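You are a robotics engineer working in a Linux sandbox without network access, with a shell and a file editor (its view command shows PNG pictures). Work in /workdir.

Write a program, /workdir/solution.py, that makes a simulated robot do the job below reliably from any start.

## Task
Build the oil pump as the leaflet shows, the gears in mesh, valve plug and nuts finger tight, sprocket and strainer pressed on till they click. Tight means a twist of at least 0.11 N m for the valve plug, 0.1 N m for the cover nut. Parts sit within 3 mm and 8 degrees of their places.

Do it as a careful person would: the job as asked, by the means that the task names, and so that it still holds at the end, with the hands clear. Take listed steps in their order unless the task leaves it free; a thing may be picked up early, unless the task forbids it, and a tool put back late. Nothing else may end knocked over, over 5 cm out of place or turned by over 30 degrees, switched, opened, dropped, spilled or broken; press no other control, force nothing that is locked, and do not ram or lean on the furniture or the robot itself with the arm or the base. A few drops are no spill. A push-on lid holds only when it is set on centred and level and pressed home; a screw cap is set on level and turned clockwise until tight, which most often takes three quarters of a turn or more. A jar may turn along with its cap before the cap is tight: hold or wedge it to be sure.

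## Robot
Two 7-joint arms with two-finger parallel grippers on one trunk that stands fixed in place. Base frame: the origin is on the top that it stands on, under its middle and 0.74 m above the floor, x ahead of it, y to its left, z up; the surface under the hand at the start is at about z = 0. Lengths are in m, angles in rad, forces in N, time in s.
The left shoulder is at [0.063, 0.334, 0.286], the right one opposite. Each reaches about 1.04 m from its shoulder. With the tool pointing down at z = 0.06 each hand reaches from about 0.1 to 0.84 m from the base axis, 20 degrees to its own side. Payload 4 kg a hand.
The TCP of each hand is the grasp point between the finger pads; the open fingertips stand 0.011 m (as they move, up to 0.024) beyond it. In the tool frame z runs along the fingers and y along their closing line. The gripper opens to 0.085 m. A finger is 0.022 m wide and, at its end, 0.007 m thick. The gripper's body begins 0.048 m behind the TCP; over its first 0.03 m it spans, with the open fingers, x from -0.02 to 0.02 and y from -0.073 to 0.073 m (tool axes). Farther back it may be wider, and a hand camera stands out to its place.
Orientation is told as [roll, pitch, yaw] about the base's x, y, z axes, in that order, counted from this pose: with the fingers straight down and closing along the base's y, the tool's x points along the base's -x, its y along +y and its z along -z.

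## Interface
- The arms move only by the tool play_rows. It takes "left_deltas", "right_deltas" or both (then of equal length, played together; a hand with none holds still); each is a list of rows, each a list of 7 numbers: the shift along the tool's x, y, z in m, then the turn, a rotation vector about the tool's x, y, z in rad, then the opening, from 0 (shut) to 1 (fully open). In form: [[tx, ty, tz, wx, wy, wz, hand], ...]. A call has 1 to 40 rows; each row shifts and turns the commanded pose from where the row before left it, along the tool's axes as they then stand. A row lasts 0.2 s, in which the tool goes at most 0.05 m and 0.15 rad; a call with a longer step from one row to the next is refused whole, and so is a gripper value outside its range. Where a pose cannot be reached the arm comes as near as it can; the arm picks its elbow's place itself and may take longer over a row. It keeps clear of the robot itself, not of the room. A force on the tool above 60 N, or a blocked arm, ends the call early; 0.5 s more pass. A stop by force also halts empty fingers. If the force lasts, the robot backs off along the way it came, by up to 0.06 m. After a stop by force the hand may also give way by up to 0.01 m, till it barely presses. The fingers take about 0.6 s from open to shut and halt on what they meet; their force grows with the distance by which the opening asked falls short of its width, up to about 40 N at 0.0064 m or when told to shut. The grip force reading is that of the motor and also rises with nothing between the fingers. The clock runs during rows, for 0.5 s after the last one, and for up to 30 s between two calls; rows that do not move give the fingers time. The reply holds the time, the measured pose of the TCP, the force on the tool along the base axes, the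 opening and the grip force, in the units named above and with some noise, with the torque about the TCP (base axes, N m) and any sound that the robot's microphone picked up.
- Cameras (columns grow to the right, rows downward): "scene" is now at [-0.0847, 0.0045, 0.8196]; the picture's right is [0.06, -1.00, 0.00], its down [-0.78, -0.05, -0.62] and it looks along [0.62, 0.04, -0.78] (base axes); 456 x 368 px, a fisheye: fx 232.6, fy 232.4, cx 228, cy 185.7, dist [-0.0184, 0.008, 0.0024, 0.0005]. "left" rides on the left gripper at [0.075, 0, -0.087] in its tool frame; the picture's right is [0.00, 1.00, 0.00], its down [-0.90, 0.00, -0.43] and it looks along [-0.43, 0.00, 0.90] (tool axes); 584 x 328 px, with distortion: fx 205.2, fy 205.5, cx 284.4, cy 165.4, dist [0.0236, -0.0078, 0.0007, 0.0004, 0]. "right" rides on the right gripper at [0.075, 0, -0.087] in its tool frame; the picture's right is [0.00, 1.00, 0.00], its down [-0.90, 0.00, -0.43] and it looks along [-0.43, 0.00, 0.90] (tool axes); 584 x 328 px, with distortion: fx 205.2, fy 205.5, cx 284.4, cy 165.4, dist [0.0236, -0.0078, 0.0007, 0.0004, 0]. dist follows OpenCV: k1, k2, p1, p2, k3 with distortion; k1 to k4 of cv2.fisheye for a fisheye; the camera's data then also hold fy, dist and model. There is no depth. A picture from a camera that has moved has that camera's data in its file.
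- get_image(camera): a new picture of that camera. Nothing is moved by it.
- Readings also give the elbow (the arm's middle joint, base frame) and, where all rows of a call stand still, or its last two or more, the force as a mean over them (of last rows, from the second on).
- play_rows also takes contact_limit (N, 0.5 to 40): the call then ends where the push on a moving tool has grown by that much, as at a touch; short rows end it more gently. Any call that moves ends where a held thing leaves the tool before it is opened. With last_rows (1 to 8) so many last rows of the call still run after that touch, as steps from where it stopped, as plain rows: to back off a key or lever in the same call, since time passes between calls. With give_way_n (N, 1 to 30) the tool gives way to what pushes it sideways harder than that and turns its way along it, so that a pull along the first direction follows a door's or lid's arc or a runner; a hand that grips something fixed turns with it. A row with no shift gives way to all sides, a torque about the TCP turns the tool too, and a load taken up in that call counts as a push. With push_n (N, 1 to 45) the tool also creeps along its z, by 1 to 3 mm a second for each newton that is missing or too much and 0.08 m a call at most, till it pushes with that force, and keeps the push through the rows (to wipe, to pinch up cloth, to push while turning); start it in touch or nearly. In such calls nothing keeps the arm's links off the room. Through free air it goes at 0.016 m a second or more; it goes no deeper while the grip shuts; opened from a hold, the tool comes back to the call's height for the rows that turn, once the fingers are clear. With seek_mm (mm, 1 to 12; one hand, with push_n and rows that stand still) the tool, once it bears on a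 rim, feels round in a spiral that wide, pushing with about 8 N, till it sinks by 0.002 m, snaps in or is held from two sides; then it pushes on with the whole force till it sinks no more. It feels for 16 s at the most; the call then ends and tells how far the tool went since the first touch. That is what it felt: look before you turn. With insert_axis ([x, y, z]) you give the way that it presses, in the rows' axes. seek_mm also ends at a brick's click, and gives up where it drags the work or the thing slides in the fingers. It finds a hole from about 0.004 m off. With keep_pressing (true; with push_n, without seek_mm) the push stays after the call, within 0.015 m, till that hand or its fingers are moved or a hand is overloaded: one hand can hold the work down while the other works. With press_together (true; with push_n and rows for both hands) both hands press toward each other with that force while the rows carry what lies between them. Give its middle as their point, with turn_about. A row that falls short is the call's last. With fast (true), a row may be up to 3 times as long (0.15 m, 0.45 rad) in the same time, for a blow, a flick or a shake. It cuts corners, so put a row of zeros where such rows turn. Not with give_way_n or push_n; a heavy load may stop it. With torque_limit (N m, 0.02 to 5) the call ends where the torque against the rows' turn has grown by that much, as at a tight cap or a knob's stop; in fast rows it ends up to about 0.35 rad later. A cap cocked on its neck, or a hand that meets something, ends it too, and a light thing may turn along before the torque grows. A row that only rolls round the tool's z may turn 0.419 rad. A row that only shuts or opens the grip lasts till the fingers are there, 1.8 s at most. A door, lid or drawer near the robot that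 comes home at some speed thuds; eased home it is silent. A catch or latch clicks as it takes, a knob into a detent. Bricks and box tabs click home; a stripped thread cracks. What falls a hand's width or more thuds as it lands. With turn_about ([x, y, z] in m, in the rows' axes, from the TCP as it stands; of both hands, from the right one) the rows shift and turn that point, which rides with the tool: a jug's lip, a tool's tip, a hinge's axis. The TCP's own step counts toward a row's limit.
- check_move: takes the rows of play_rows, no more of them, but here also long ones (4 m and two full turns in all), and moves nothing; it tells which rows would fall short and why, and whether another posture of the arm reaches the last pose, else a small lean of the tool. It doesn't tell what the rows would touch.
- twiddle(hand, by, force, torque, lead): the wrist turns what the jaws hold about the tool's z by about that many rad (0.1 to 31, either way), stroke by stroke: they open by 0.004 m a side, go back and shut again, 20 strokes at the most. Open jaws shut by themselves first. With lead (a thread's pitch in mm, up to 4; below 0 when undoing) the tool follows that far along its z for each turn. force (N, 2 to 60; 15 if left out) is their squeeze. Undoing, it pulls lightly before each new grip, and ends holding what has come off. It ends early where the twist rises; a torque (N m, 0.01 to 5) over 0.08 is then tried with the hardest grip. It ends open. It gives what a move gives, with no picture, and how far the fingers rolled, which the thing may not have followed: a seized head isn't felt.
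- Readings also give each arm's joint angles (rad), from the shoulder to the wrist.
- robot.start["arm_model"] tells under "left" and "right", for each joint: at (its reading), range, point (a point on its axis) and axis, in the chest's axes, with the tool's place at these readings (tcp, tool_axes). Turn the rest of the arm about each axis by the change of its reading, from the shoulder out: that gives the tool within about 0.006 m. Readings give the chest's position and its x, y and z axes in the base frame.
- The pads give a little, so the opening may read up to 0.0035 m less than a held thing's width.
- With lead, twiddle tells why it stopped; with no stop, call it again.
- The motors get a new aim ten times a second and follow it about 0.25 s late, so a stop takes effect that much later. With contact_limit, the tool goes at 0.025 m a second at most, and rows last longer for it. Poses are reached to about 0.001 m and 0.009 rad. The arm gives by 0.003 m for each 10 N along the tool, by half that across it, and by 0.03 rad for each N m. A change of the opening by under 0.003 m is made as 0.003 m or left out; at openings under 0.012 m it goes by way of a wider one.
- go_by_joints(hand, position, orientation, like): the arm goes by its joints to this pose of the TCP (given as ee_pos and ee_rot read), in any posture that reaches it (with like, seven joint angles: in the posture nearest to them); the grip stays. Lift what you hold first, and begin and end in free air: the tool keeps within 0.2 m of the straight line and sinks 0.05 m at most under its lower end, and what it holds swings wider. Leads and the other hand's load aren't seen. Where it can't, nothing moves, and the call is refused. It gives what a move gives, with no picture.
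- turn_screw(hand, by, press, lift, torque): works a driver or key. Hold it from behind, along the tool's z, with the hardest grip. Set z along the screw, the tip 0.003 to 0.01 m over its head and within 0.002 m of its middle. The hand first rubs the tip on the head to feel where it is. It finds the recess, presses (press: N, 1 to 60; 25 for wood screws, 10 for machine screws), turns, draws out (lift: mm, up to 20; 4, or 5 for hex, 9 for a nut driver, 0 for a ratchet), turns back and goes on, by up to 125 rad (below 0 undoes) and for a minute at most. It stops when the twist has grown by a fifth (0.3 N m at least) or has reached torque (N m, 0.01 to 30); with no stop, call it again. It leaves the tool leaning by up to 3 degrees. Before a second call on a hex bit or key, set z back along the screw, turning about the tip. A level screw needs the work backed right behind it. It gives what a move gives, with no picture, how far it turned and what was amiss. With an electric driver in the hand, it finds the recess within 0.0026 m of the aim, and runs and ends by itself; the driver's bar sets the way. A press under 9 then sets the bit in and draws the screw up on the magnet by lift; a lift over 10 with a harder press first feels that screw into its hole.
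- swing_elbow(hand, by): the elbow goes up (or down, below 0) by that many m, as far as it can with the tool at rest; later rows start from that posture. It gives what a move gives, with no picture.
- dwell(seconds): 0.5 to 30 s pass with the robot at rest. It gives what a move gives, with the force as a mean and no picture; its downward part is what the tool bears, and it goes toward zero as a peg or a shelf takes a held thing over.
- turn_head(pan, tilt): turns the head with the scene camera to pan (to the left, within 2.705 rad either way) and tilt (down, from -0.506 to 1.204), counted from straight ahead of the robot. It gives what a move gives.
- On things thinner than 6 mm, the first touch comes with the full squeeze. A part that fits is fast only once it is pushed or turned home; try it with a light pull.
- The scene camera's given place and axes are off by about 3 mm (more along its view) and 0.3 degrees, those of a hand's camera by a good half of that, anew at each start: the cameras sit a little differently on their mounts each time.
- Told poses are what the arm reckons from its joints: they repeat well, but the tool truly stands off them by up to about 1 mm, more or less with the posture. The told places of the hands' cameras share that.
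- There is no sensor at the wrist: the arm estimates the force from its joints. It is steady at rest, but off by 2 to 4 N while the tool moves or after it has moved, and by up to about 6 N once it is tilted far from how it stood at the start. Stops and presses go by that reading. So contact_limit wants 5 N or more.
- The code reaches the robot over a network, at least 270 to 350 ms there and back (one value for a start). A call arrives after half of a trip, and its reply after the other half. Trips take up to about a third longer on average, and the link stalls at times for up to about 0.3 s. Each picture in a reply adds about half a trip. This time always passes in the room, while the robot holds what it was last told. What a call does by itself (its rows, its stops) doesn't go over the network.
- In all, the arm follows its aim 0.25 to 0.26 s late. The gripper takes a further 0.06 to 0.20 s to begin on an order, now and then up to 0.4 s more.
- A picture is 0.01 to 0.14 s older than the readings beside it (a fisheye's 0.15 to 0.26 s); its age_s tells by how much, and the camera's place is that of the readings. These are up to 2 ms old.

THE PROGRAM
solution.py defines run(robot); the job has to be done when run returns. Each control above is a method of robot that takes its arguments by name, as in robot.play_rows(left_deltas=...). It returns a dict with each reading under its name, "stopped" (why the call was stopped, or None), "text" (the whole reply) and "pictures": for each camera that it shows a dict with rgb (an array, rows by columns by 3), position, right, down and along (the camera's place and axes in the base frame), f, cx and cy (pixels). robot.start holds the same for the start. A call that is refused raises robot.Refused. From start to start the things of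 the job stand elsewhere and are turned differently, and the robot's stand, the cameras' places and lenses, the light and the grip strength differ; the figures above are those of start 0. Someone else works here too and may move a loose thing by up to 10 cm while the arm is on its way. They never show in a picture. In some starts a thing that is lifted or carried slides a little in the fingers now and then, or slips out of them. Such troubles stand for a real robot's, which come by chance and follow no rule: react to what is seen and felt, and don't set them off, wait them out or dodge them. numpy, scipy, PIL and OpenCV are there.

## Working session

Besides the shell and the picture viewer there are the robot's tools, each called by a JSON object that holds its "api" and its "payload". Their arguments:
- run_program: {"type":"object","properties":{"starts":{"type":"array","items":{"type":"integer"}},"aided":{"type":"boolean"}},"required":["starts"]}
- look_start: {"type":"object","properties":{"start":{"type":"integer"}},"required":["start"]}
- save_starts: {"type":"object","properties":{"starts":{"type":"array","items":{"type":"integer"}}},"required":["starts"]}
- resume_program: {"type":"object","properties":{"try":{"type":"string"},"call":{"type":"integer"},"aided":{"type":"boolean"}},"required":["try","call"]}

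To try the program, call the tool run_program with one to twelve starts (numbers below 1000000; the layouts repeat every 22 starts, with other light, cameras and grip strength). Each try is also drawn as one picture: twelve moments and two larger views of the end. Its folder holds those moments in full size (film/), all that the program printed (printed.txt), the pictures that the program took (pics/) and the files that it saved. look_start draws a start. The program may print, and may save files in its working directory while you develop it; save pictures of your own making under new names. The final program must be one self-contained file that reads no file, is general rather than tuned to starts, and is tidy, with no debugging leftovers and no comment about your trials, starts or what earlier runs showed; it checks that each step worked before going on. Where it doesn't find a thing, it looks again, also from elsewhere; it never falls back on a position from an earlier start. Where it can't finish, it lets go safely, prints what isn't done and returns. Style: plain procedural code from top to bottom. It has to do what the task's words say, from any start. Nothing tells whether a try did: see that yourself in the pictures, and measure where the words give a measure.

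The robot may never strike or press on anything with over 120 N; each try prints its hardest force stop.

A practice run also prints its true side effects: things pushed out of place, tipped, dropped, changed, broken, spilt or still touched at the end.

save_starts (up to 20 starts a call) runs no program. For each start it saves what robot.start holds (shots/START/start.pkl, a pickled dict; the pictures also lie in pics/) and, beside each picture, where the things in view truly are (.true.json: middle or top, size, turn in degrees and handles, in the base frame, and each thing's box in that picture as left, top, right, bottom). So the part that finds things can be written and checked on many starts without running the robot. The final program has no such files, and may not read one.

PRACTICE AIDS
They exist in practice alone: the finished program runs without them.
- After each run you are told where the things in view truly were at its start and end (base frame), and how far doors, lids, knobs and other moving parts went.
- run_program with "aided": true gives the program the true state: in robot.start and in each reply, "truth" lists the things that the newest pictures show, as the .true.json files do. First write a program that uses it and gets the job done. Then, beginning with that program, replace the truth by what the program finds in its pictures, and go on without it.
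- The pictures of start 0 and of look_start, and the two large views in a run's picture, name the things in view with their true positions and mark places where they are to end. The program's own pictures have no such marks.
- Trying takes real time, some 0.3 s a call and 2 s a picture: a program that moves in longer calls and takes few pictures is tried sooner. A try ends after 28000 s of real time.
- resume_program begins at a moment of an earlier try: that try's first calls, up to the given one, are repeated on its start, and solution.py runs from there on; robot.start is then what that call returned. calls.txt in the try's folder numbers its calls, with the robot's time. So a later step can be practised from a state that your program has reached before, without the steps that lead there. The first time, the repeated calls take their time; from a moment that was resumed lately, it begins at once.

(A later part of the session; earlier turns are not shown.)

```bash
cd /workdir && cat src/50_grasp.py
```

```text
# ---------------------------------------------------------------- planning grips

# Ways to hold a part (mm): the point on it between the pads, its width there, how far the fingertips reach past
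# that point, the turns about the part's axis at which the pads bear, and a penalty.
HOLDS = {
    'spindle': [((0, 0, 39), 11.8, 5, every(15), 0), ((0, 0, 28), 11.8, 5, every(15), 0.5)],
    'idler gear': [((0, 0, 19), 35.8, 5, every(20, 10), 0), ((0, 0, 12), 35.8, 5, every(20, 10), 0.5)],
    'drive gear': [((0, 0, 60), 11.8, 10, every(15), 0), ((0, 0, 28), 35.8, 6, every(20, 10), 1)],
    'piston': [((0, 0, 15), 13.8, 4, every(15), 0), ((0, 0, 17.5), 13.8, 3, every(15), 0.5)],
    'spring': [((0, 0, 18), 12.6, 6, every(15), 0)],
    'plug': [((0, 0, 16), 18.5, 4.5, every(60), 0), ((0, 0, 17.5), 20, 3, every(15), 0.6), ((0, 0, 9.2), 22.5, 3, every(15), 1)],
    'gasket': [((x, 0, 1), 80, past, every(180), abs(x) / 40 + 0.4 * (6 - past)) for x in (0, -8, 8, -16, 16) for past in (6, 4, -0.5)],
    'cover': [((x, 0, 5), 79.5, 3, every(180), abs(x) / 20) for x in (0, -12, 12)] + [((-AXLE, 0, 17.5), 26, 3.5, every(15), 0.8)],
    'nut': [((0, 0, 6.5), 13, 3.5, every(60), 0), ((0, 0, 7), 14, 3, every(15), 0.6), ((0, 0, 1), 17, 3, every(15), 1)],
    'sprocket': [((0, 0, 14), 23.8, 5.5, every(15), 0), ((0, 0, 4.7), 49, 3, every(22.5), 1.5)],
    'strainer': [((0, 0, 52.5), 47.8, 7, every(10), 0), ((0, 0, 25), 17.4, 4, every(15), 1.5)],
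}
PAD_SPOTS = ((3, 0), (3, 6), (3, -6), (2.5, 7.5), (2.5, -7.5))
LEADS = {'plug': 1.5, 'nut': 1.25}
SQUAT = ('idler gear', 'gasket', 'cover', 'nut', 'sprocket')
STRAINER_REST = 1.24


def grip_styles(kind, leans):
    """Tool poses in the part's frame, the cheapest first: for each hold, lean and place on the pads, one for each turn."""
    styles = []
    for point, width, past, spins, penalty in HOLDS[kind]:
        for lean in leans:
            for reach, across in [(past, 0)] + [corner for corner in PAD_SPOTS if corner[0] <= past and corner != (past, 0) and kind != 'gasket']:
                grips = (shift(np.array(point) / 1000) @ about_z(spins) @ about_y(lean) @ DOWNWARD
                         @ shift([across / 1000, 0, reach / 1000 - fingertip(width / 1000)]))
                styles.append(dict(grips=grips, width=width / 1000, round=len(spins) >= 24 and not any(point[:2]),
                                   cost=penalty + 0.1 * (past - reach) + 0.1 * abs(across) + 1.5 * abs(lean)))
    return sorted(styles, key=lambda style: style['cost'])


def pick_options(thing, style, points):
    """Tool poses for one style of grip on a thing where it lies, with the opening to come in with and the room left."""
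    level = np.arctan2(thing['pose'][2, 1], thing['pose'][2, 0]) if style['round'] else 0
    tools = thing['pose'] @ about_z(level) @ style['grips']
    gaps = np.minimum(style['width'] + np.array([0.014, 0.007, 0.0045]), FULL_GAP)
    rooms = np.full((3, len(tools)), -1.0)
    steep = tools[:, 2, 2] < -0.45
    own = gripper_boxes(style['width'], gaps[0])
    if steep.any() and room_to_points(style['grips'][:1], own, model_of(thing['kind'])['hull'])[0] > -0.0008:
        rooms[:, steep] = [np.minimum(room_at(tools[steep], style['width'], gap, points), most) for gap, most in zip(gaps, (1, 0.003, 0.0012))]
    return tools, gaps[rooms.argmax(0)], rooms.max(0)


def release_room(tools, width, points):
    return room_at(shift(0.003 * UP) @ tools, width, min(width + 0.008, FULL_GAP), points)


def plan_direct(thing, goals):
    """The cheapest grip by which one arm can both take a thing and bring it to one of the goals, or None."""
    here = points_of(others_than(thing), middle_of(thing), 0.3)
    there = points_of(others_than(thing), goals[0, :3, 3], 0.2, 0.025)
    styles = grip_styles(thing['kind'], (0, 0.2, -0.2, 0.4, -0.4, 0.6, -0.6, 0.8, -0.8))
    best = dict(cost=np.inf)
    for style in styles[:1] if thing['kind'] in LEADS else styles:
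        if style['cost'] + 0.3 > best['cost']:
            break
        tools, gaps, rooms = pick_options(thing, style, here)
        if rooms.max() <= 0:
            continue
        alike = model_of(thing['kind'])['fold'] > 2
        ends = (goals @ style['grips'][0] if alike else goals[:, None] @ style['grips']).reshape(-1, 4, 4)
        end_rooms = release_room(ends, style['width'], there)
        for hand in HANDS:
            placing = price(hand, ends, end_rooms).reshape(len(goals), -1).min(0)
            costs = price(hand, tools, rooms) + placing + style['cost'] + 0.3 * bot['parked'][hand]
            k = costs.argmin()
            if costs[k] < best['cost']:
                best = dict(style, cost=costs[k], hand=hand, pose=thing['pose'], grip=inverse(thing['pose']) @ tools[k], gap=gaps[k])
    return best if best['cost'] < np.inf else None


def free_spots(thing):
    """Places on the mat with room around them that both arms reach, the best first."""
    x, y = np.meshgrid(np.arange(bench['low'][0] + 0.1, of_kind('leaflet')[0]['pose'][0, 3] - 0.1, 0.01),
                       np.arange(bench['low'][1] + 0.1, bench['high'][1] - 0.12, 0.01))
    places = np.c_[x.ravel(), y.ravel()]
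    points = points_of(others_than(thing), np.zeros(2), 2)
    room = cKDTree(points[points[:, 2] < 0.03, :2]).query(places)[0] - model_of(thing['kind'])['size'] / 2
    reach = np.array([np.linalg.norm(places - SHOULDERS[hand][:2], axis=1) for hand in HANDS])
    worth = np.minimum(room, 0.06) - 0.5 * np.maximum(0.27 - reach.min(0), 0) - 0.1 * np.maximum(reach.max(0) - 0.62, 0)
    worth -= 0.02 * np.abs(reach[0] - reach[1]) + (room < 0)
    chosen = []
    for k in np.argsort(-worth):
        if all(np.linalg.norm(places[k] - other) > 0.1 for other in chosen):
            chosen.append(places[k])
            if len(chosen) == 4:
                return np.c_[chosen, np.zeros(4)]


def raising_price(thing, poses, points):
    """What it costs to reach the top end of a part that lies in these poses, as is needed to stand it up."""
    tops = spot(poses, model_of(thing['kind'])['height'] * UP) * [1, 1, 0] + 0.03 * UP
    tools = shift(tops) @ about_z(np.arctan2(poses[:, 1, 2], poses[:, 0, 2])) @ about_y(0.8) @ DOWNWARD
    room = room_at(tools, 0.01, 0.05, points)
    return np.minimum(np.min([price(hand, tools, room) for hand in HANDS], 0), 3)


def plan_set_down(hand, thing, in_hand, width, places, on_side):
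    """The cheapest pose in which a thing held like this can be left on the mat, and its cost."""
    kind, grip = thing['kind'], inverse(in_hand)
    angles = [STRAINER_REST] if kind == 'strainer' else [np.pi / 2] if on_side else np.arange(5) * 0.25 if kind in SQUAT else [0]
    best = None, np.inf
    for angle in angles:
        pose = min((turned(sign * angle * unit(grip[:3, 1] * [1, 1, 0])) for sign in (1, -1)), key=lambda option: (option @ grip)[2, 2])
        foot = foot_of(kind, pose)
        drop = max(0.0015 - room_to_bench(pose @ grip, gripper_boxes(width, min(width + 0.008, FULL_GAP)))[0] + foot, 0.0)
        penalty = 150 * drop + 3 * (angle - angles[0]) + 1 + (pose @ grip)[2, 2]
        if (pose @ grip)[2, 2] > -0.45 or drop > (0.016 if kind in SQUAT or on_side else 0.002):
            continue
        pose = shift((drop - foot) * UP - spot(pose, model_of(kind)['middle']) * [1, 1, 0]) @ pose
        for rank, place in enumerate(places):
            if penalty + 0.15 * rank + 0.2 < best[1]:
                options, points = shift(place) @ about_z(every(20)) @ pose, points_of(others_than(thing), place, 0.3)
                costs = price(hand, options @ grip, release_room(options @ grip, width, points))
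                costs += 2 * raising_price(thing, options, points) if angle > 1.1 else 0
                best = min(best, (options[costs.argmin()], costs.min() + penalty + 0.15 * rank), key=lambda option: option[1])
    return best


def plan_shift(thing, ignored=None):
    """The cheapest grip by which a thing can be moved to a free place and stood up there, or else laid down; or None."""
    here = points_of(others_than(thing, ignored), middle_of(thing), 0.3)
    places, poses, picks = free_spots(thing), [thing['pose']], []
    if thing['kind'] in TWO_FACED and abs(thing['pose'][2, 2]) < 0.5:
        poses.append(other_way_up(thing['kind'], thing['pose']))
    for pose, style in itertools.product(poses, grip_styles(thing['kind'], np.arange(-10, 11) * 0.25)):
        tools, gaps, rooms = pick_options(dict(thing, pose=pose), style, here)
        for hand in HANDS if rooms.max() > 0 else ():
            costs = price(hand, tools, rooms) + style['cost'] + 1 + tools[:, 2, 2] + 0.3 * bot['parked'][hand]
            k = costs.argmin()
            picks.append(dict(style, cost=costs[k], hand=hand, pose=pose, grip=inverse(pose) @ tools[k], gap=gaps[k]))
    picks = sorted((pick for pick in picks if pick['cost'] < np.inf), key=lambda option: option['cost'])
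    for on_side in (False, True):
        best, tried = dict(cost=np.inf), 0
        for pick in picks:
            if pick['cost'] + 0.2 < best['cost'] and tried < 8:
                cost = pick['cost'] + plan_set_down(pick['hand'], thing, inverse(pick['grip']), pick['width'], places, on_side)[1]
                best, tried = dict(pick, cost=cost) if cost < best['cost'] else best, tried + (cost < np.inf)
        if best['cost'] < np.inf:
            return best
    return None


def plan_drag(thing):
    """How a fingertip can be set on a thing's top, and the shift that draws it into the open; or None."""
    hull = carry(thing['pose'], model_of(thing['kind'])['hull'])
    top = np.r_[hull[hull[:, 2] > hull[:, 2].max() - 0.002, :2].mean(0), hull[:, 2].max()]
    points = points_of(others_than(thing), top, 0.25, top[2] - 0.02)
    tree = cKDTree(points[points[:, 2] > hull[:, 2].min() + 0.002])
    way = max(0.022 * about_z(every(15))[:, :3, 0], key=lambda way: sum(np.log(tree.query(hull + k * way)[0].min()) for k in (0.2, 0.4, 0.7, 1)))
    touches = [(0, x) for x in (0, 0.005, -0.005, 0.009, -0.009)] + [(side * lean, side * 0.011) for lean in (0.25, 0.5) for side in (1, -1)]
    best = dict(cost=np.inf)
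    for gap in (0, 0.025, 0.045, 0.07):
        tips = np.array([about_y(lean) @ DOWNWARD @ shift([x, side * (gap / 2 + y), -fingertip(gap)])
                         for lean, x in touches for side in (1, -1) for y in (0.001, 0.005)])
        tools = (shift(top) @ about_z(every(15))[:, None] @ tips).reshape(-1, 4, 4)
        room = np.ones(len(tools))
        for share in (0, 0.5, 1):
            room[room > 0] = np.minimum(room[room > 0], room_at(shift(share * way) @ tools[room > 0], gap, gap, points))
        for hand in HANDS:
            costs = price(hand, tools, room) + 1 + tools[:, 2, 2] + 0.3 * bot['parked'][hand]
            if costs.min() < best['cost']:
                best = dict(cost=costs.min(), hand=hand, tool=tools[costs.argmin()], gap=gap, way=way)
    return best if best['cost'] < np.inf else None


def neighbours_of(thing):
    """The loose parts close to a thing, the nearest first."""
    tree = cKDTree(carry(thing['pose'], model_of(thing['kind'])['hull']))
    others = [other for other in others_than(thing) if other['kind'] in HOLDS and not other['fixed']]
    gaps = [tree.query(carry(other['pose'], model_of(other['kind'])['hull']))[0].min() for other in others]
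    return [others[k] for k in np.argsort(gaps) if gaps[k] < 0.05]


def load_on(thing):
    """A loose part that would be lifted along with a thing, or None."""
    return next((other for other in neighbours_of(thing) if middle_of(other)[2] > middle_of(thing)[2] - 0.01 and
                 max(overlap(thing['kind'], shift(height * UP) @ thing['pose'], [other]) for height in np.arange(1, 8) * 0.004) > 0.015), None)
```

```bash
cd /workdir && cat src/60_build.py
```

```text
# ---------------------------------------------------------------- handling parts

def grasp(thing, plan, views):
    """Takes a thing by the planned grip and lifts it, after a last look to see that it still lies there."""
    hand, model, thing['pose'] = plan['hand'], model_of(thing['kind']), plan['pose']
    set_gap(hand, plan['gap'])
    travel(hand, thing['pose'] @ plan['grip'] @ shift(-0.045 * UP))
    view = picture(hand)
    hide_behind(views + [view], others_than(thing))
    moved, score = fit_poses(model, [view], thing['pose'][None], (3, 2, 1.5, 1), 400, FLAT)
    gone = score[0] < 0.4 * min(thing['score'], 0.5) or np.linalg.norm(spot(moved[0], model['middle']) - middle_of(thing)) > 0.003
    if gone and thing['doubts'] < 2 and views_on([view], middle_of(thing), 1):
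        thing['doubts'] += 1
        raise Setback(f"the {thing['kind']} is no longer where it was seen")
    axes = np.c_[np.zeros((3, 3)), thing['pose'][:3, :3].T]
    free = [*np.eye(6)[:2]] + [np.eye(6)[2], *axes[:2]] * (abs(thing['pose'][2, 2]) < 0.9995).item() + [axes[2]] * (not plan['round'])
    thing['pose'] = fit_poses(model, views + [view], thing['pose'][None], (1.5, 1.5, 1, 1), 400, free)[0][0]
    tool = thing['pose'] @ plan['grip']
    tool[2, 3] += max(0.001 - room_to_bench(tool, gripper_boxes(plan['width'], plan['gap']))[0], 0)
    glide(hand, tool @ shift(-0.03 * UP))
    glide(hand, tool, contact_limit=7)
    if np.linalg.norm((tool - tool_of(hand))[:3, 3]) > 0.0025:
        bot['failures'][hand].append(tool)
        raise Setback(f"the fingers met something beside the {thing['kind']}")
    if thing['kind'] == 'gasket' and lowest(hand, tool) < 0.005:
        rise(hand, -0.0005 - lowest(hand, tool), pace=0.001, contact_limit=5)
    width = set_gap(hand, plan['width'] - 0.002 if thing['kind'] == 'gasket' else 0)
    if abs(width - plan['width'] - 0.0005) > 0.0025 + 0.015 * plan['width'] or width < bot['opening'][hand] * FULL_GAP + 0.001:
        set_gap(hand, plan['gap'])
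        bot['failures'][hand].append(tool)
        raise Setback(f"the fingers didn't close on the {thing['kind']} as planned")
    miss = inverse(tool_of(hand)) @ thing['pose'] @ plan['grip']
    thing.update(in_hand=shift(miss[:3, 3] * [1, 0, 1]) @ about_y(turn_of(miss)[1]) @ inverse(plan['grip']), width=width, doubts=0)
    note_grip(thing, picture(hand))
    bot['held'][hand] = thing
    rise(hand, 0.04, pace=0.012)


def note_grip(thing, view):
    """Notes how a part shows in the fingers before it is lifted. One picture tells nothing along its line of sight."""
    model, tool = model_of(thing['kind']), view['tool']
    pose = tool @ thing['in_hand']
    across, still = tool[:3, 1], np.zeros(3)
    athwart = unit(np.cross(across, spot(pose, model['middle']) - view['eye']))
    free = [np.r_[across, still], np.r_[athwart, still]] + [np.r_[still, pose[:3, 2]]] * (model['fold'] in (1, 2, 9))
    hide_behind([view], others_than(thing))
    poses, scores = fit_poses(model, [view], pose[None], (2, 1.5, 1, 1, 0.7), 300, free)
    change, share = inverse(pose) @ poses[0], np.interp(scores[0], (0.2, 0.5), (0, 0.6))
    thing.update(shown=inverse(tool) @ poses[0], in_hand=thing['in_hand'] @ shift(share * change[:3, 3]) @ turned(share * turn_of(change)))
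    return scores[0]


def slide_in(thing, views):
    """How a held part has sunk or swung between the pads, in the tool's frame, or None if the views show no such move."""
    model, tool = model_of(thing['kind']), views[0]['tool']
    pose = tool @ thing['shown']
    across, pads = tool[:3, 1], spot(tool, (fingertip(thing['width']) - 0.005) * UP)
    fall = unit(across * across[2] - UP)
    sinks, swings = (grid.reshape(-1, 1) for grid in np.meshgrid([-0.001, 0, 0.001, 0.0025, 0.0045, 0.007, 0.01], [0, 0.1, -0.1, 0.2, -0.2, 0.35, -0.35]))
    guesses = shift(pads + sinks * fall) @ turned(swings * across) @ shift(-pads) @ pose
    free = [np.r_[fall, 0, 0, 0], np.r_[np.cross(across, spot(pose, model['middle']) - pads), across]]
    hide_behind(views, [])
    poses, scores = fit_poses(model, views, guesses, (2, 1.5, 1, 1, 0.7), 300, free)
    moves = inverse(tool) @ poses @ inverse(thing['shown'])
    shifted = np.linalg.norm(carry(poses - pose, model['bulk']), axis=2).mean(1)
    swung = np.linalg.norm(turn_of(moves), axis=1)
    scores *= 1 - 15 * shifted - 0.4 * swung
    unmoved = fit_poses(model, views, pose[None], (0.7,), 300, [np.r_[across, 0, 0, 0]])[1][0]
    unmoved = scores[(shifted < 0.002) & (swung * model['size'] < 0.006)].max(initial=unmoved)
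    return moves[scores.argmax()] if scores.max() > max(1.18 * unmoved, unmoved + 0.04) else None


def has_slid(thing, view):
    """Whether a held part has slid in the fingers, as seen against two backgrounds; brings its place in the hand up to date."""
    if slide_in(thing, [view]) is None:
        return False
    rise(view['hand'], 0.03)
    move = slide_in(thing, [view, dict(picture(view['hand']), eye=view['eye'], axes=view['axes'])])
    if move is not None:
        thing.update(in_hand=move @ thing['in_hand'], shown=move @ thing['shown'])
    return move is not None


def let_go(hand, thing):
    thing['pose'] = tool_of(hand) @ thing['in_hand']
    bot['held'][hand] = None
    set_gap(hand, thing['width'] + 0.007)
    rise(hand, 0.04)


def set_down(hand):
    """Leaves what a hand holds on a free place on the mat, upright if it can."""
    thing = bot['held'][hand]
    rise(hand, max(0.1 - lowest(hand, tool_of(hand)), 0))
    has_slid(thing, picture(hand))
    places = free_spots(thing)
    poses = (plan_set_down(hand, thing, thing['in_hand'], thing['width'], places, on_side)[0] for on_side in (False, True))
    tool = next((pose @ inverse(thing['in_hand']) for pose in poses if pose is not None), None)
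    if tool is None:
        tools = shift(places + (tool_of(hand)[2, 3] - lowest(hand, tool_of(hand)) + 0.002) * UP)[:, None] @ about_z(every(20)) @ turned(turn_of(tool_of(hand)))
        tool = tools.reshape(-1, 4, 4)[price(hand, tools.reshape(-1, 4, 4), 0.01).argmin()]
    travel(hand, shift(0.012 * UP) @ tool)
    glide(hand, shift(-0.0005 * UP) @ tool, contact_limit=5)
    let_go(hand, thing)
    thing['pose'] = rested(thing['kind'], thing['pose'], others_than(thing))


def nearest_loose(kind, place):
    return min(loose(kind), key=lambda thing: np.linalg.norm(middle_of(thing) - place))


def close_look(thing, hand):
    """Finds a part anew from close by; gives it and the pictures."""
    place = middle_of(thing)
    views = inspect(place, hand, target=thing)
    found = nearest_loose(thing['kind'], place) if loose(thing['kind']) else None
    if found is None or np.linalg.norm(middle_of(found) - place) > 0.04:
        raise Setback(f"the {thing['kind']} isn't where it was")
    return found, views


def drag(thing, plan):
    hand, tool = plan['hand'], plan['tool']
    set_gap(hand, plan['gap'])
    travel(hand, tool @ shift(-0.045 * UP))
    glide(hand, shift(0.003 * UP) @ tool, contact_limit=7)
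    rise(hand, -0.006, pace=0.002, contact_limit=5)
    glide(hand, shift(plan['way']) @ commanded(hand), pace=0.003, **pushing(hand, 6))
    glide(hand, commanded(hand) @ shift(-0.04 * UP))
    thing['pose'] = shift(plan['way']) @ thing['pose']


def move_aside(thing, views=None, depth=0):
    """Moves a part to a free place. Where no grip reaches it, moves a part that is in the way, or drags it into the open."""
    if views is None:
        thing, views = close_look(thing, None)
    other = load_on(thing) if depth < 3 else None
    plan = None if other else plan_shift(thing)
    if plan:
        grasp(thing, plan, views)
        return set_down(plan['hand'])
    other = other or next((near for near in neighbours_of(thing) if plan_shift(thing, near)), None)
    plan = None if other and depth < 3 else plan_drag(thing)
    if plan:
        return drag(thing, plan)
    other = other or next(iter(neighbours_of(thing)), None)
    if other is None or depth > 3:
        raise Setback(f"no grip on the {thing['kind']} was found")
    return move_aside(other, depth=depth + 1)


def fetch(kind, goals):
    """Gets a part of this kind into a hand, in a grip that can bring it to one of the goals; gives the hand."""
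    for _ in range(8):
        if not loose(kind):
            hunt(kind)
        plans = [(thing, plan_direct(thing, goals)) for thing in loose(kind)]
        thing, plan = min(plans, key=lambda option: option[1]['cost'] if option[1] else 99)
        thing, views = close_look(thing, plan and plan['hand'])
        plan = None if load_on(thing) else plan_direct(thing, goals)
        if plan:
            grasp(thing, plan, views)
            return plan['hand']
        move_aside(thing, views)
    raise Stuck(f"the {kind} can't be brought into a grip that reaches the pump")


# ---------------------------------------------------------------- fitting parts

# The leaflet's steps (mm): the part, its foot's place in the pump's frame, and these heights over that place:
# where it first meets the pump, where it is known to have gone in, and where the hand stops.
STEPS = [('spindle', (AXLE, 0, 16.5), 12, 7, 1.5), ('idler gear', (AXLE, 0, 28.5), 33, 18, 11.5), ('drive gear', (-AXLE, 0, 17), 24, 7, 0.5),
         ('piston', (VALVE, 0, 15), 52, 48, 43), ('spring', (VALVE, 0, 33.5), 33.5, 29, 23.5), ('plug', (VALVE, 0, 58.5), 8.5, 6.8, 1),
         ('gasket', (0, 0, 52.5), 18, 10, 4), ('cover', (0, 0, 54), 36.5, 4.5, 0)]
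STEPS += [('nut', (*STUDS[k], 63.3), 7.2, 8.5, 2) for k in (0, 3, 1, 2)]
STEPS += [('sprocket', (-AXLE, 0, 74.5), 16, 9, 1), ('strainer', (INLET, 0, 28.5), 12.5, 7, 0)]
CLICKING = ('sprocket', 'strainer')
WIGGLES = {'drive gear': 0.35, 'gasket': 0.03, 'cover': 0.03}


def seats_for(kind, place):
    """A part's possible poses in the pump's frame; the drive gear's teeth have to fall between the idler's."""
    spins = {'cover': every(360), 'gasket': every(180), 'drive gear': every(40)}.get(kind, every(15))
    if kind == 'drive gear':
        idler = inverse(of_kind('pump')[0]['pose']) @ of_kind('idler gear')[0]['pose']
        spins = spins - np.arctan2(idler[1, 0], idler[0, 0])
    return shift(np.array(place) / 1000) @ about_z(spins)


def aim(hand, seats, entry, stop):
    """Holds the part just over the pump and gives its seat as one picture of both shows it."""
    thing, pump = bot['held'][hand], of_kind('pump')[0]
    tools = pump['pose'] @ seats @ inverse(thing['in_hand'])
    ends = shift(stop * UP) @ tools
    costs = price(hand, ends, release_room(ends, thing['width'], points_of(others_than(thing), ends[0, :3, 3], 0.2, 0.025)).clip(0.0006))
    if costs.min() == np.inf:
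        raise Setback(f"the {thing['kind']} can't be brought to its place as it is held")
    travel(hand, shift((entry + 0.012) * UP) @ tools[costs.argmin()])
    view = picture(hand)
    if has_slid(thing, view) and thing['kind'] in LEADS:
        raise Setback(f"the {thing['kind']} has slid in the fingers")
    thing['pose'] = view['tool'] @ thing['in_hand']
    hide_behind([view], others_than(pump))
    return fit_poses(model_of('pump'), [view], pump['pose'][None], (2, 1.5, 1, 1, 0.7, 0.7), 1200, FLAT)[0][0] @ seats[costs.argmin()]


def height_over(hand, thing, seat):
    return (inverse(seat) @ tool_of(hand) @ thing['in_hand'])[2, 3]


def pushing(hand, force):
    """Options for rows that keep pushing straight down."""
    down = -tool_of(hand)[2, :3]
    return dict(push_n=force) if down[2] > 0.998 else dict(push_n=force, insert_axis=down.tolist())


def feel_in(hand, thing, seat):
    """Helps a part that bears on a rim or on teeth: turns it to and fro, then feels around for the hole."""
    start, turn = height_over(hand, thing, seat), WIGGLES.get(thing['kind'], 0)
    pivot = seat @ shift([-AXLE / 1000 if thing['kind'] == 'cover' else 0, 0, 0])
    for angle in (turn, -turn, -turn, turn) if turn else ():
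        glide(hand, pivot @ about_z(angle) @ inverse(pivot) @ commanded(hand), pace=turn / 40, **pushing(hand, 5))
        if height_over(hand, thing, seat) < start - 0.002:
            return
    stay(hand, 3, seek_mm=4, **pushing(hand, 8))


def insert(hand, seats, entry, enough, stop):
    """Lowers the held part into or onto its seat, which it gives."""
    thing = bot['held'][hand]
    for _ in range(3):
        seat = aim(hand, seats, entry, stop)
        tool = seat @ inverse(thing['in_hand'])
        glide(hand, shift((entry + 0.007) * UP) @ tool)
        glide(hand, shift(stop * UP) @ tool, contact_limit=7)
        for _ in range(2):
            height = height_over(hand, thing, seat)
            if height > enough:
                feel_in(hand, thing, seat)
                if height_over(hand, thing, seat) > height - 0.0015:
                    break
                rise(hand, min(stop - height_over(hand, thing, seat), 0), contact_limit=7)
        if height_over(hand, thing, seat) < enough:
            return seat
        rise(hand, entry + 0.012 - height_over(hand, thing, seat))
    raise Setback(f"the {thing['kind']} doesn't go in")


def screw_tight(hand, thing, seat):
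    """Turns a nut or the plug down until two twists in a row end at the torque; tells whether they did."""
    lead, height, stops = LEADS[thing['kind']], height_over(hand, thing, seat), 0
    bot['held'][hand] = None
    for _ in range(7):
        bot['asked'][hand] = None
        reply = ask('twiddle', hand=hand, by=3 if stops else 31, force=15, torque=0.2, lead=lead)
        bot['opening'][hand] = min(float(reading(hand, 'finger_gap')) / FULL_GAP, 1)
        stops = stops + 1 if 'torque asked' in (reply['stopped'] or '') else 0
        if stops == 2 or reading(hand, 'finger_gap') < thing['width']:
            break
        height = max(height - lead / 1000 * reply['fingers rolled'] / (2 * np.pi), 0)
        if abs(height_over(hand, thing, seat) - height) > 0.0015:
            rise(hand, height - height_over(hand, thing, seat), contact_limit=6)
    let_go(hand, thing)
    return stops == 2


def hold_by_flats(thing):
    """Sets a hand's open fingers around a nut or the plug that sits on its thread; gives the hand."""
    style = grip_styles(thing['kind'], (0,))[0]
    tools = thing['pose'] @ style['grips']
    room = release_room(tools, style['width'], points_of(others_than(thing), middle_of(thing), 0.2, 0.025)).clip(0.0006)
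    hand = min(HANDS, key=lambda name: price(name, tools, room).min() + 0.5 * bot['parked'][name])
    k = price(hand, tools, room).argmin()
    set_gap(hand, style['width'] + 0.01)
    travel(hand, shift(0.015 * UP) @ tools[k])
    glide(hand, tools[k], contact_limit=6)
    thing.update(in_hand=inverse(style['grips'][k]), shown=inverse(style['grips'][k]), width=style['width'])
    return hand


def screw_off(hand, thing):
    """Undoes a nut or the plug that has jammed on its way down, and keeps it in the fingers if it comes off."""
    bot['asked'][hand], thing['fast'] = None, False
    ask('twiddle', hand=hand, by=-31, force=40, lead=-LEADS[thing['kind']])
    if reading(hand, 'finger_gap') < thing['width'] + 0.003:
        bot['opening'][hand], bot['held'][hand] = 0.0, thing
        rise(hand, 0.015, contact_limit=10)
        raise Setback(f"the {thing['kind']} had jammed on its thread")
    bot['opening'][hand] = float(reading(hand, 'finger_gap')) / FULL_GAP
    let_go(hand, thing)


def heard_click():
    return any(sound in bot['reply']['text'].partition('heard')[2] for sound in ('snap', 'click'))


def press_home(hand, thing):
    """Pushes the held part down, harder and harder, until it clicks."""
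    clicked = heard_click()
    for force in (15, 30, 45, 45):
        if not clicked:
            stay(hand, 8, **pushing(hand, force))
            clicked = heard_click()
    rise(hand, max(float(reading(hand, 'wrist_force')[2]), 0) * 0.00025)
    let_go(hand, thing)
    return clicked


def press_on(point, force):
    """Presses down on a point with the shut fingertips; tells whether something clicked."""
    tools = shift(point + fingertip(0) * UP) @ about_z(every(30)) @ DOWNWARD
    room = room_at(shift(0.004 * UP) @ tools, 0, 0, points_of(others_than(), point, 0.2, point[2] + 0.002)).clip(0.0006)
    hand = min(HANDS, key=lambda name: price(name, tools, room).min() + 0.5 * bot['parked'][name])
    set_gap(hand, 0)
    travel(hand, shift(0.015 * UP) @ tools[price(hand, tools, room).argmin()])
    rise(hand, -0.03, contact_limit=6)
    stay(hand, 8, push_n=min(force, 45))
    clicked = heard_click()
    for _ in range(5):
        if not clicked and reading(hand, 'wrist_force')[2] < force - 4:
            rise(hand, -0.0045 if bot['reply']['stopped'] else -0.001)
            clicked = heard_click()
    rise(hand, 0.05)
    return clicked


def shows_in_valve(thing, hand):
    """Whether the piston or the spring sits in the valve, looking straight down its bore. Brass is warmer in colour
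    than the valve's rim; the spring hides the piston's shoulder and leaves its nub in sight."""
    valve = of_kind('pump')[0]['pose'] @ shift([VALVE / 1000, 0, 0])
    for view in look(spot(valve, 0.067 * UP), hand, 0.055, [CAMERA[:2, 3] * -1], [0]):
        warmth = []
        for inner, outer, height in ((0, 2, 39), (4.7, 6, 50), (9.5, 12, 67)):
            ring = np.concatenate([np.c_[circle(2 * radius), np.full(48, height)] for radius in np.linspace(inner, outer, 3)])
            row, column, _ = pixel_of(view, project(view, carry(valve, ring / 1000))[0])
            warmth.append(np.log(view['rgb'][row, column] + 12.0) @ [1, 0, -1])
        nub, shoulder, rim = (values - np.median(warmth[2]) for values in warmth)
        bot['slide'] = nub.mean(), shoulder.mean(), (np.abs(rim) > 0.25).mean()
        shows = shoulder.mean() > 0.3 if thing['kind'] == 'piston' else shoulder.mean() < 0.2 and nub.mean() > -0.1
        return shows and (np.abs(rim) > 0.25).mean() < 0.12
    return False


def height_in_pump(thing, seat, hand):
    """Looks at a part that has been let go and tells how far over its seat it stands; None if it isn't seen there."""
    model = model_of(thing['kind'])
    thing['pose'] = seat
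    if thing['kind'] in ('piston', 'spring'):
        return 0 if shows_in_valve(thing, hand) else None
    views = look(spot(seat, model['height'] * UP), hand, distance=0.075)
    hide_behind(views, others_than(thing))
    spins = np.arange(0, 2 * np.pi / model['fold'], 0.15) if 2 < model['fold'] < 48 else np.zeros(1)
    guesses = (shift(np.outer([0, 0.003, 0.006, 0.01, 0.015, 0.021, 0.028], UP))[:, None] @ seat @ about_z(spins)).reshape(-1, 4, 4)
    poses, scores = fit_poses(model, views, guesses, (2, 1.5, 1, 1), 300, np.eye(6)[[0, 1, 2, 5]])
    offsets = (poses - seat)[:, :3, 3]
    scores *= (np.linalg.norm(offsets[:, :2], axis=1) < 0.003) * (offsets[:, 2] > -0.004)
    thing.update(pose=poses[scores.argmax()], score=scores.max())
    seen = scores.max() * min(1, 0.3 + colour_share(thing['kind'], thing['pose'], views)) > 0.17
    return offsets[scores.argmax(), 2] if seen else None


def sits_on(thing, seat, reach):
    """Whether a part stands upright on a seat, or at most so far over it."""
    offset = None if thing['pose'] is None else inverse(seat) @ thing['pose']
    return offset is not None and np.linalg.norm(offset[:2, 3]) < 0.003 and -0.004 < offset[2, 3] < reach and tilt_of(offset) < 0.15


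def see_home(thing, seat, hand, reach):
    """Checks that a part which has been let go is home and fast, and presses or turns it further if it isn't."""
    kind = thing['kind']
    for tries_left in (3, 2, 1, 0):
        height = height_in_pump(thing, seat, hand)
        if height is None:
            thing.update(pose=None, last=seat[:3, 3] * [1, 1, 0])
            inspect(seat[:3, 3])
            if not sits_on(thing, seat, reach):
                raise Setback(f"the {kind} didn't stay in its place")
            height = thing['pose'][2, 3] - seat[2, 3]
        if height < 0.0025 and (thing['fast'] or kind not in (*LEADS, *CLICKING)):
            thing['fixed'] = True
            return
        if kind in LEADS and thing['fast'] and tries_left < 2:
            screw_off(hold_by_flats(thing), thing)
        elif kind in LEADS and tries_left:
            thing['fast'] = screw_tight(hold_by_flats(thing), thing, seat)
        elif tries_left:
            thing['fast'] |= press_on(spot(thing['pose'], model_of(kind)['height'] * UP), 56 if kind in CLICKING else 8)
    raise Setback(f"the {kind} isn't home")


def fit_part(kind, place, entry, enough, stop):
    """One try at one of the leaflet's steps. A part that an earlier try has left on its seat is only brought home."""
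    seats = seats_for(kind, place)
    goals = of_kind('pump')[0]['pose'] @ seats
    for thing in loose(kind):
        seat = min(goals, key=lambda goal: np.abs(goal - thing['pose']).max())
        if sits_on(thing, seat, enough):
            return see_home(thing, seat, None, enough)
    hand = fetch(kind, shift(stop * UP) @ goals)
    thing = bot['held'][hand]
    thing['fast'] = False
    seat = insert(hand, seats, entry, enough, stop)
    if kind in LEADS:
        stay(hand, 5, push_n=6)
        thing['fast'] = screw_tight(hand, thing, seat)
    elif kind in CLICKING:
        thing['fast'] = press_home(hand, thing)
    else:
        let_go(hand, thing)
    return see_home(thing, seat, hand, enough)


def free_hands():
    """After a setback: puts down what is held and lifts the hands off the bench."""
    for hand in HANDS:
        if bot['held'][hand]:
            set_down(hand)
        elif lowest(hand, tool_of(hand)) < 0.08:
            glide(hand, commanded(hand) @ shift(-0.03 * UP))


def keep_trying(step, tries, *arguments):
    for _ in range(tries):
        try:
            free_hands()
            return step(*arguments)
        except (Setback, bot['robot'].Refused) as setback:
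            print(f'Trying again: {setback}.')
    raise Stuck('it went wrong too often')


def withdraw():
    for hand in sorted(HANDS, key=bot['parked'].get):
        park(hand)


def run(robot):
    bot.update(robot=robot, reply=robot.start, mat=np.float32([85, 112, 84]), mount={hand: np.zeros(6) for hand in HANDS},
               held=dict.fromkeys(HANDS), asked=dict.fromkeys(HANDS), parked=dict.fromkeys(HANDS, False), failures={hand: [] for hand in HANDS}, bias={hand: [] for hand in HANDS},
               opening={hand: min(1.0, robot.start[f'{hand}_finger_gap'] / FULL_GAP) for hand in HANDS})
    things[:] = [dict(kind='column', pose=shift(foot), fixed=True) for foot in ([0, 0, 0], [0.06, 0.332, 0], [0.06, -0.332, 0])]
    for kind in ['pump', 'leaflet', 'gear block', 'valve block', 'rest', 'rest'] + [step[0] for step in STEPS]:
        things.append(dict(kind=kind, pose=None, fixed=kind in ('pump', 'leaflet'), fast=False, doubts=0))
    done = 0
    try:
        bench['low'], bench['high'] = mat_corners(robot.start['pictures']['scene'])
        keep_trying(survey, 2)
        for kind, place, *heights in STEPS:
            keep_trying(fit_part, 14, kind, place, *np.array(heights) / 1000)
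            print(f'The {kind} is in place.')
            done += 1
    except Stuck as reason:
        print(f"Stopped: {reason}. Not done: {', '.join(step[0] for step in STEPS[done:])}.")
    try:
        keep_trying(withdraw, 3)
    except Stuck as reason:
        print(f"The arms couldn't be put away: {reason}.")
```

```bash
cd /workdir && cat dev/wrap.py | head -150; cat dev/lib.py; ls runs/024_start17
```

```text
# ================================================================ DEV WRAPPER
import os, pickle, time, traceback, re, base64, zlib
np.set_printoptions(precision=4, suppress=True, linewidth=200)
os.makedirs('ov', exist_ok=True); os.makedirs('pk', exist_ok=True)
_log = open('log.txt', 'w', buffering=1)
_D = dict(calls=0, pics=0, depth=0, truth={}, t0=time.process_time())
_print = print
def log(*a): _print('%4d %6.1f ' % (_D['calls'], bot['reply']['clock']) + ' ' * _D['depth'], *a, file=_log)
def print(*a): log('PRINT', *a)
def pz(T):
    if T is None: return 'None'
    return '(%.1f %.1f %.1f t%.1f y%.1f)' % (*(T[:3, 3] * 1e3), np.degrees(tilt_of(T)), np.degrees(np.arctan2(T[1, 0] - T[0, 1], T[0, 0] + T[1, 1])) if T[2,2]>-0.5 else np.degrees(np.arctan2(T[1, 1], T[0, 1])) - 90)
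def tz(t):
    if t['pose'] is None: return t['kind'] + ' None'
    return '%s%s s%.2f' % (t['kind'], pz(t['pose']), t.get('score', 0))
class _Robot:
    def __init__(s, r): s.r = r; s.Refused = r.Refused; s.start = r.start
    def __getattr__(s, name):
        def call(**k):
            try: rep = getattr(s.r, name)(**k)
            except s.r.Refused as e:
                _D['calls'] += 1; log('REFUSED', name, str(e)[:300]); raise
            _D['calls'] += 1
            if name == 'get_image':
                _D['pics'] += 1; h = k['camera']; p = rep['pictures'][h]
                d = dict(p, hand=h, truth=rep.get('truth'), read={a: b for a, b in bot['reply'].items() if a not in ('pictures', 'truth')})
                d['rgb'] = cv2.imencode('.png', d['rgb'])[1]
                pickle.dump(d, open('pk/%04d.pkl' % _D['calls'], 'wb')); log('  . picture', h)
                for t in rep.get('truth') or []: _D['truth'][t['name']] = t
                _D['seen'] = rep.get('truth') or []
                return rep
            h = k.get('hand') or ('left' if 'left_deltas' in k else 'right')
            rows = k.get(h + '_deltas'); o = {a: (np.round(b, 3).tolist() if not isinstance(b, str) else b) for a, b in k.items() if 'deltas' not in a and a not in ('hand', 'like', 'orientation', 'position')}
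            extra = [l for l in re.split(r'\n', rep['text']) if re.search('heard|leant|rolled|sank|slid|slip|left the|short|touch|went|felt', l)]
            bot_reply = bot['reply']; bot['reply'] = rep
            log('  .', name[:6], h[0], '' if rows is None else '%dr %s' % (len(rows), np.round(np.sum(rows, 0)[:3] * 1e3, 1)), o or '', pz(tool_of(h)), 'gap %.1f F %s' % (rep[h + '_finger_gap'] * 1e3, np.round(rep[h + '_wrist_force'], 1)),
                ('E%.0f' % (1e3 * (bench['high'][1] - rep['left_elbow'][1])) if 'high' in bench and bench['high'][1] - rep['left_elbow'][1] < 0.095 else '') + ('STOP ' + re.sub(r'stopped in row|\(\w+ hand\)|; the commanded pose.*|on the tool changed by as much as was asked', '', rep['stopped']) if rep['stopped'] else ''), ' | '.join(extra)[:400])
            _D.setdefault('track', []).append((name, h, {a: b for a, b in k.items()}, tool_of(h), rep['stopped']))
            bot['reply'] = bot_reply
            return rep
        return call
def _snap(name, views, ths, at, w=60, px=300):
    ths = [t for t in ths if t['pose'] is not None]
    if views: sheet([im for v in views for im in (overlay(v, [], at, w, px=px, label='%d %s' % (_D['calls'], name)), overlay(v, ths, at, w, px=px))], 2 * len(views), 'ov/%04d_%s.jpg' % (_D['calls'], name.replace(' ', '_')))
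def _fmt(x):
    if isinstance(x, dict) and 'kind' in x and 'pose' in x: return tz(x)
    if isinstance(x, dict) and 'grip' in x: return 'plan[%s c%.2f w%.1f gap%.1f %s]' % (x['hand'], x['cost'], x['width'] * 1e3, x['gap'] * 1e3, pz(x['grip']))
    if isinstance(x, np.ndarray): return pz(x) if x.shape == (4, 4) else str(x) if x.size < 7 else '<%d>' % len(x)
    if isinstance(x, (float, np.floating)): return '%.4f' % x
    if isinstance(x, (list, tuple)): return '<%d>' % len(x) if len(x) > 3 or (x and isinstance(x[0], dict) and 'rgb' in x[0]) else '(' + ', '.join(map(_fmt, x)) + ')'
    if isinstance(x, dict): return '{}'
    return str(x)
def _trace(name, before=None, after=None, enter=True):
    if name not in globals(): return
    f = globals()[name]
    def g(*a, **k):
        if enter: log('>', name, *map(_fmt, a))
        b = before(*a, **k) if before else None
        _D['depth'] += 1; t = time.process_time()
        try: r = f(*a, **k)
        finally: _D['depth'] -= 1
        log('<', name, *([] if enter else map(_fmt, a)), '=', _fmt(r), '[%.1fs]' % (time.process_time() - t))
        if after: after(r, b, *a, **k)
        return r
    globals()[name] = g
def _true(t):
    c = [(np.linalg.norm(np.array(x['centre']) - middle_of(t)), x) for x in _D.get('seen', []) if NAMES.get(x['name'], x['name']) == t['kind']]
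    x = min(c, key=lambda o: o[0])[1] if c else None
    return ' true-est %s tilt %s/%.0f' % (np.round((np.array(x['centre']) - middle_of(t)) * 1e3, 1), x.get('tilt', 0), np.degrees(tilt_of(t['pose']))) if c else ''
def _after_inspect(r, b, place, *a, **k):
    near = [t for t in others_than() if t['kind'] not in ('column', 'leaflet') and np.linalg.norm(middle_of(t)[:2] - place[:2]) < 0.05 + model_of(t['kind'])['size'] / 2]
    for t in near: log('    near', tz(t), _true(t))
    log('    missing', [t['kind'] for t in things if t['pose'] is None])
    _snap('inspect', r, near, place, 70)
def _after_survey(*a, **k):
    for t in things: log('    found', tz(t))
    log('    mount', bot['mount'], bench); _dump(0)
def _after_grip(r, b, thing, view, *a, **k):
    _D.setdefault('grips', []).append((_D['calls'], view['hand'], b, dict(thing)))
    log('    in_hand', pz(b['in_hand']), '->', pz(thing['in_hand']), 'shown', pz(thing['shown']), _true(dict(thing, pose=tool_of(view['hand']) @ thing['in_hand'])))
    _snap('grip ' + thing['kind'], [view], [dict(thing, pose=view['tool'] @ thing['shown'])], (view['tool'] @ thing['in_hand'])[:3, 3], 110 if thing['kind'] in ('cover', 'gasket') else 60, 400)
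def _keep(r, *a, **k): _D['views'] = r
def _after_height(r, b, thing, seat, *a, **k):
    log('    ', tz(thing), _true(thing) if thing['pose'] is not None else ''); _snap('home ' + thing['kind'], _D['views'], [thing], spot(seat, model_of(thing['kind'])['height'] * UP))
def _dump(done):
    pickle.dump(dict(done=done, calls=_D['calls'], things=things, bench=bench, bot={a: b for a, b in bot.items() if a not in ('robot', 'reply')}), open('state_%d.pkl' % done, 'wb'))
def _after_fit(*a, **k): _dump(sum(t['fixed'] for t in things if t['kind'] in HOLDS))
for _n in ('grasp', 'set_down', 'move_aside', 'fetch', 'aim', 'feel_in', 'insert', 'screw_tight', 'press_home', 'press_on', 'hunt', 'let_go', 'sweep', 'screw_off', 'hold_by_flats', 'drag'): _trace(_n)
for _n in ('plan_direct', 'plan_drag', 'plan_shift', 'load_on'): _trace(_n, enter=False)
_trace('shows_in_valve', enter=False, after=lambda *a, **k: log('    valve', np.round(bot.pop('slide', ()), 2)))
_slide_in = slide_in
def slide_in(t, v):
    r = _slide_in(t, v)
    if r is not None: log('SUSPECT', len(v), t['kind'], pz(r))
    return r
_route_room = route_room
_follow_route = follow_route
def follow_route(hand, goal):
    seen = []
    def rr(h, stops): r = _route_room(h, stops); seen.append(r); return r
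    globals()['route_room'] = rr
    try: return _follow_route(hand, goal)
    finally:
        if max(seen[:8]) < 0.012: log('TIGHT route', np.round(max(seen), 4), pz(goal))
_trace('survey', after=_after_survey); _trace('inspect', after=_after_inspect); _trace('look', after=_keep, enter=False)
for _n in ('note_grip', 'has_slid'): _trace(_n, before=lambda t, *a, **k: dict(t), after=_after_grip, enter=False)
_trace('height_in_pump', after=_after_height); _trace('fit_part', after=_after_fit)
_run = run
def run(robot):
    global survey
    try:
        if RESUME:
            S = pickle.loads(zlib.decompress(base64.b64decode(RESUME))); _D['calls'] = S['calls']
            def survey():
                things[:] = S['things']; bench.update(S['bench']); bot.update(S['bot'])
            globals()['mat_corners'], real = (lambda s: (S['bench']['low'], S['bench']['high'])), mat_corners
            robot.start.setdefault('pictures', {}).setdefault('scene', None)
        skip = [S['done'] if RESUME else 0]; fit = fit_part
        def fit_some(*a):
            if skip[0]: skip[0] -= 1; return
            if UPTO and sum(t['fixed'] for t in things if t['kind'] in HOLDS) >= UPTO: raise Stuck('upto')
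            return fit(*a)
        globals()['fit_part'] = fit_some
        _run(_Robot(robot))
    except Exception:
        log('CRASH', traceback.format_exc()); _print('CRASH', traceback.format_exc()[-300:])
    _dump(99); pickle.dump((_D.get('track'), _D.get('grips')), open('track.pkl', 'wb'))
    text = open('log.txt').read()
    _print('clock %.0f cpu %.0f calls %d placed %d setbacks %d' % (bot['reply']['clock'], time.process_time() - _D['t0'], _D['calls'], text.count('is in place'), text.count('Trying again')), *re.findall('Stopped.*', text))
import glob,pickle,sys,time,json
sys.path.insert(0,'/workdir/dev')
for _f in sorted(glob.glob('/workdir/src/*.py')): exec(compile(open(_f).read(),_f,'exec'))
np.set_printoptions(precision=4,suppress=True,linewidth=180)
exec(open('/workdir/dev/draw.py').read())
RUNS=sorted(glob.glob('/workdir/runs/011_*'))+['/workdir/runs/010_start15']
bot['mount']={h:np.zeros(6) for h in HANDS}
def tool_from(r,h): return shift(r[h+'_ee_pos'])@turned(Rotation.from_euler('xyz',r[h+'_ee_rot']).as_rotvec())@DOWNWARD
bot['bias']={h:[np.zeros(3)] for h in HANDS}
CAMS,PUMPS=pickle.load(open('/workdir/dev/cams.pkl','rb'))
def dataset(run):
    P=pickle.load(open(run+'/pics.pkl','rb')); bot['mount']={h:CAMS[run,h].copy() for h in HANDS}; V=[]
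    for p in P:
        if p['hand']=='scene': continue
        v=prepare(p,p['hand'],p['read'][p['hand']+'_finger_gap']); v['tag']=p['tag']; V.append(v)
    R,t=PUMPS[RUNS.index(run)]; T=shift(t); T[:3,:3]=R
    return V,truths(P),T,P
def load_state(run,n=0):
    S=pickle.load(open('%s/state_%d.pkl'%(run,n),'rb')); things[:]=S['things']; bench.update(S['bench']); bot.update(S['bot']); return S
def load_view(run,n):
    p=pickle.load(open('%s/pk/%04d.pkl'%(run,n),'rb')); p['rgb']=cv2.imdecode(p['rgb'],1); h=p['hand']
    v=prepare(p,h,p['read'][h+'_finger_gap']); v['truth']=p['truth']; v['read']=p['read']; return v
def pics_of(run): return sorted(int(f[-8:-4]) for f in glob.glob(run+'/pk/*.pkl'))
def pz(T): return '(%.1f %.1f %.1f t%.1f y%.1f)' % (*(T[:3, 3] * 1e3), np.degrees(tilt_of(T)), np.degrees(np.arctan2(T[1, 0] - T[0, 1], T[0, 0] + T[1, 1])) if T[2,2]>-0.5 else np.degrees(np.arctan2(T[1, 1], T[0, 1])) - 90)
calls.txt
film
film.png
log.txt
ov
pics
pk
printed.txt
solution.py
state_0.pkl
state_99.pkl
track.pkl
```

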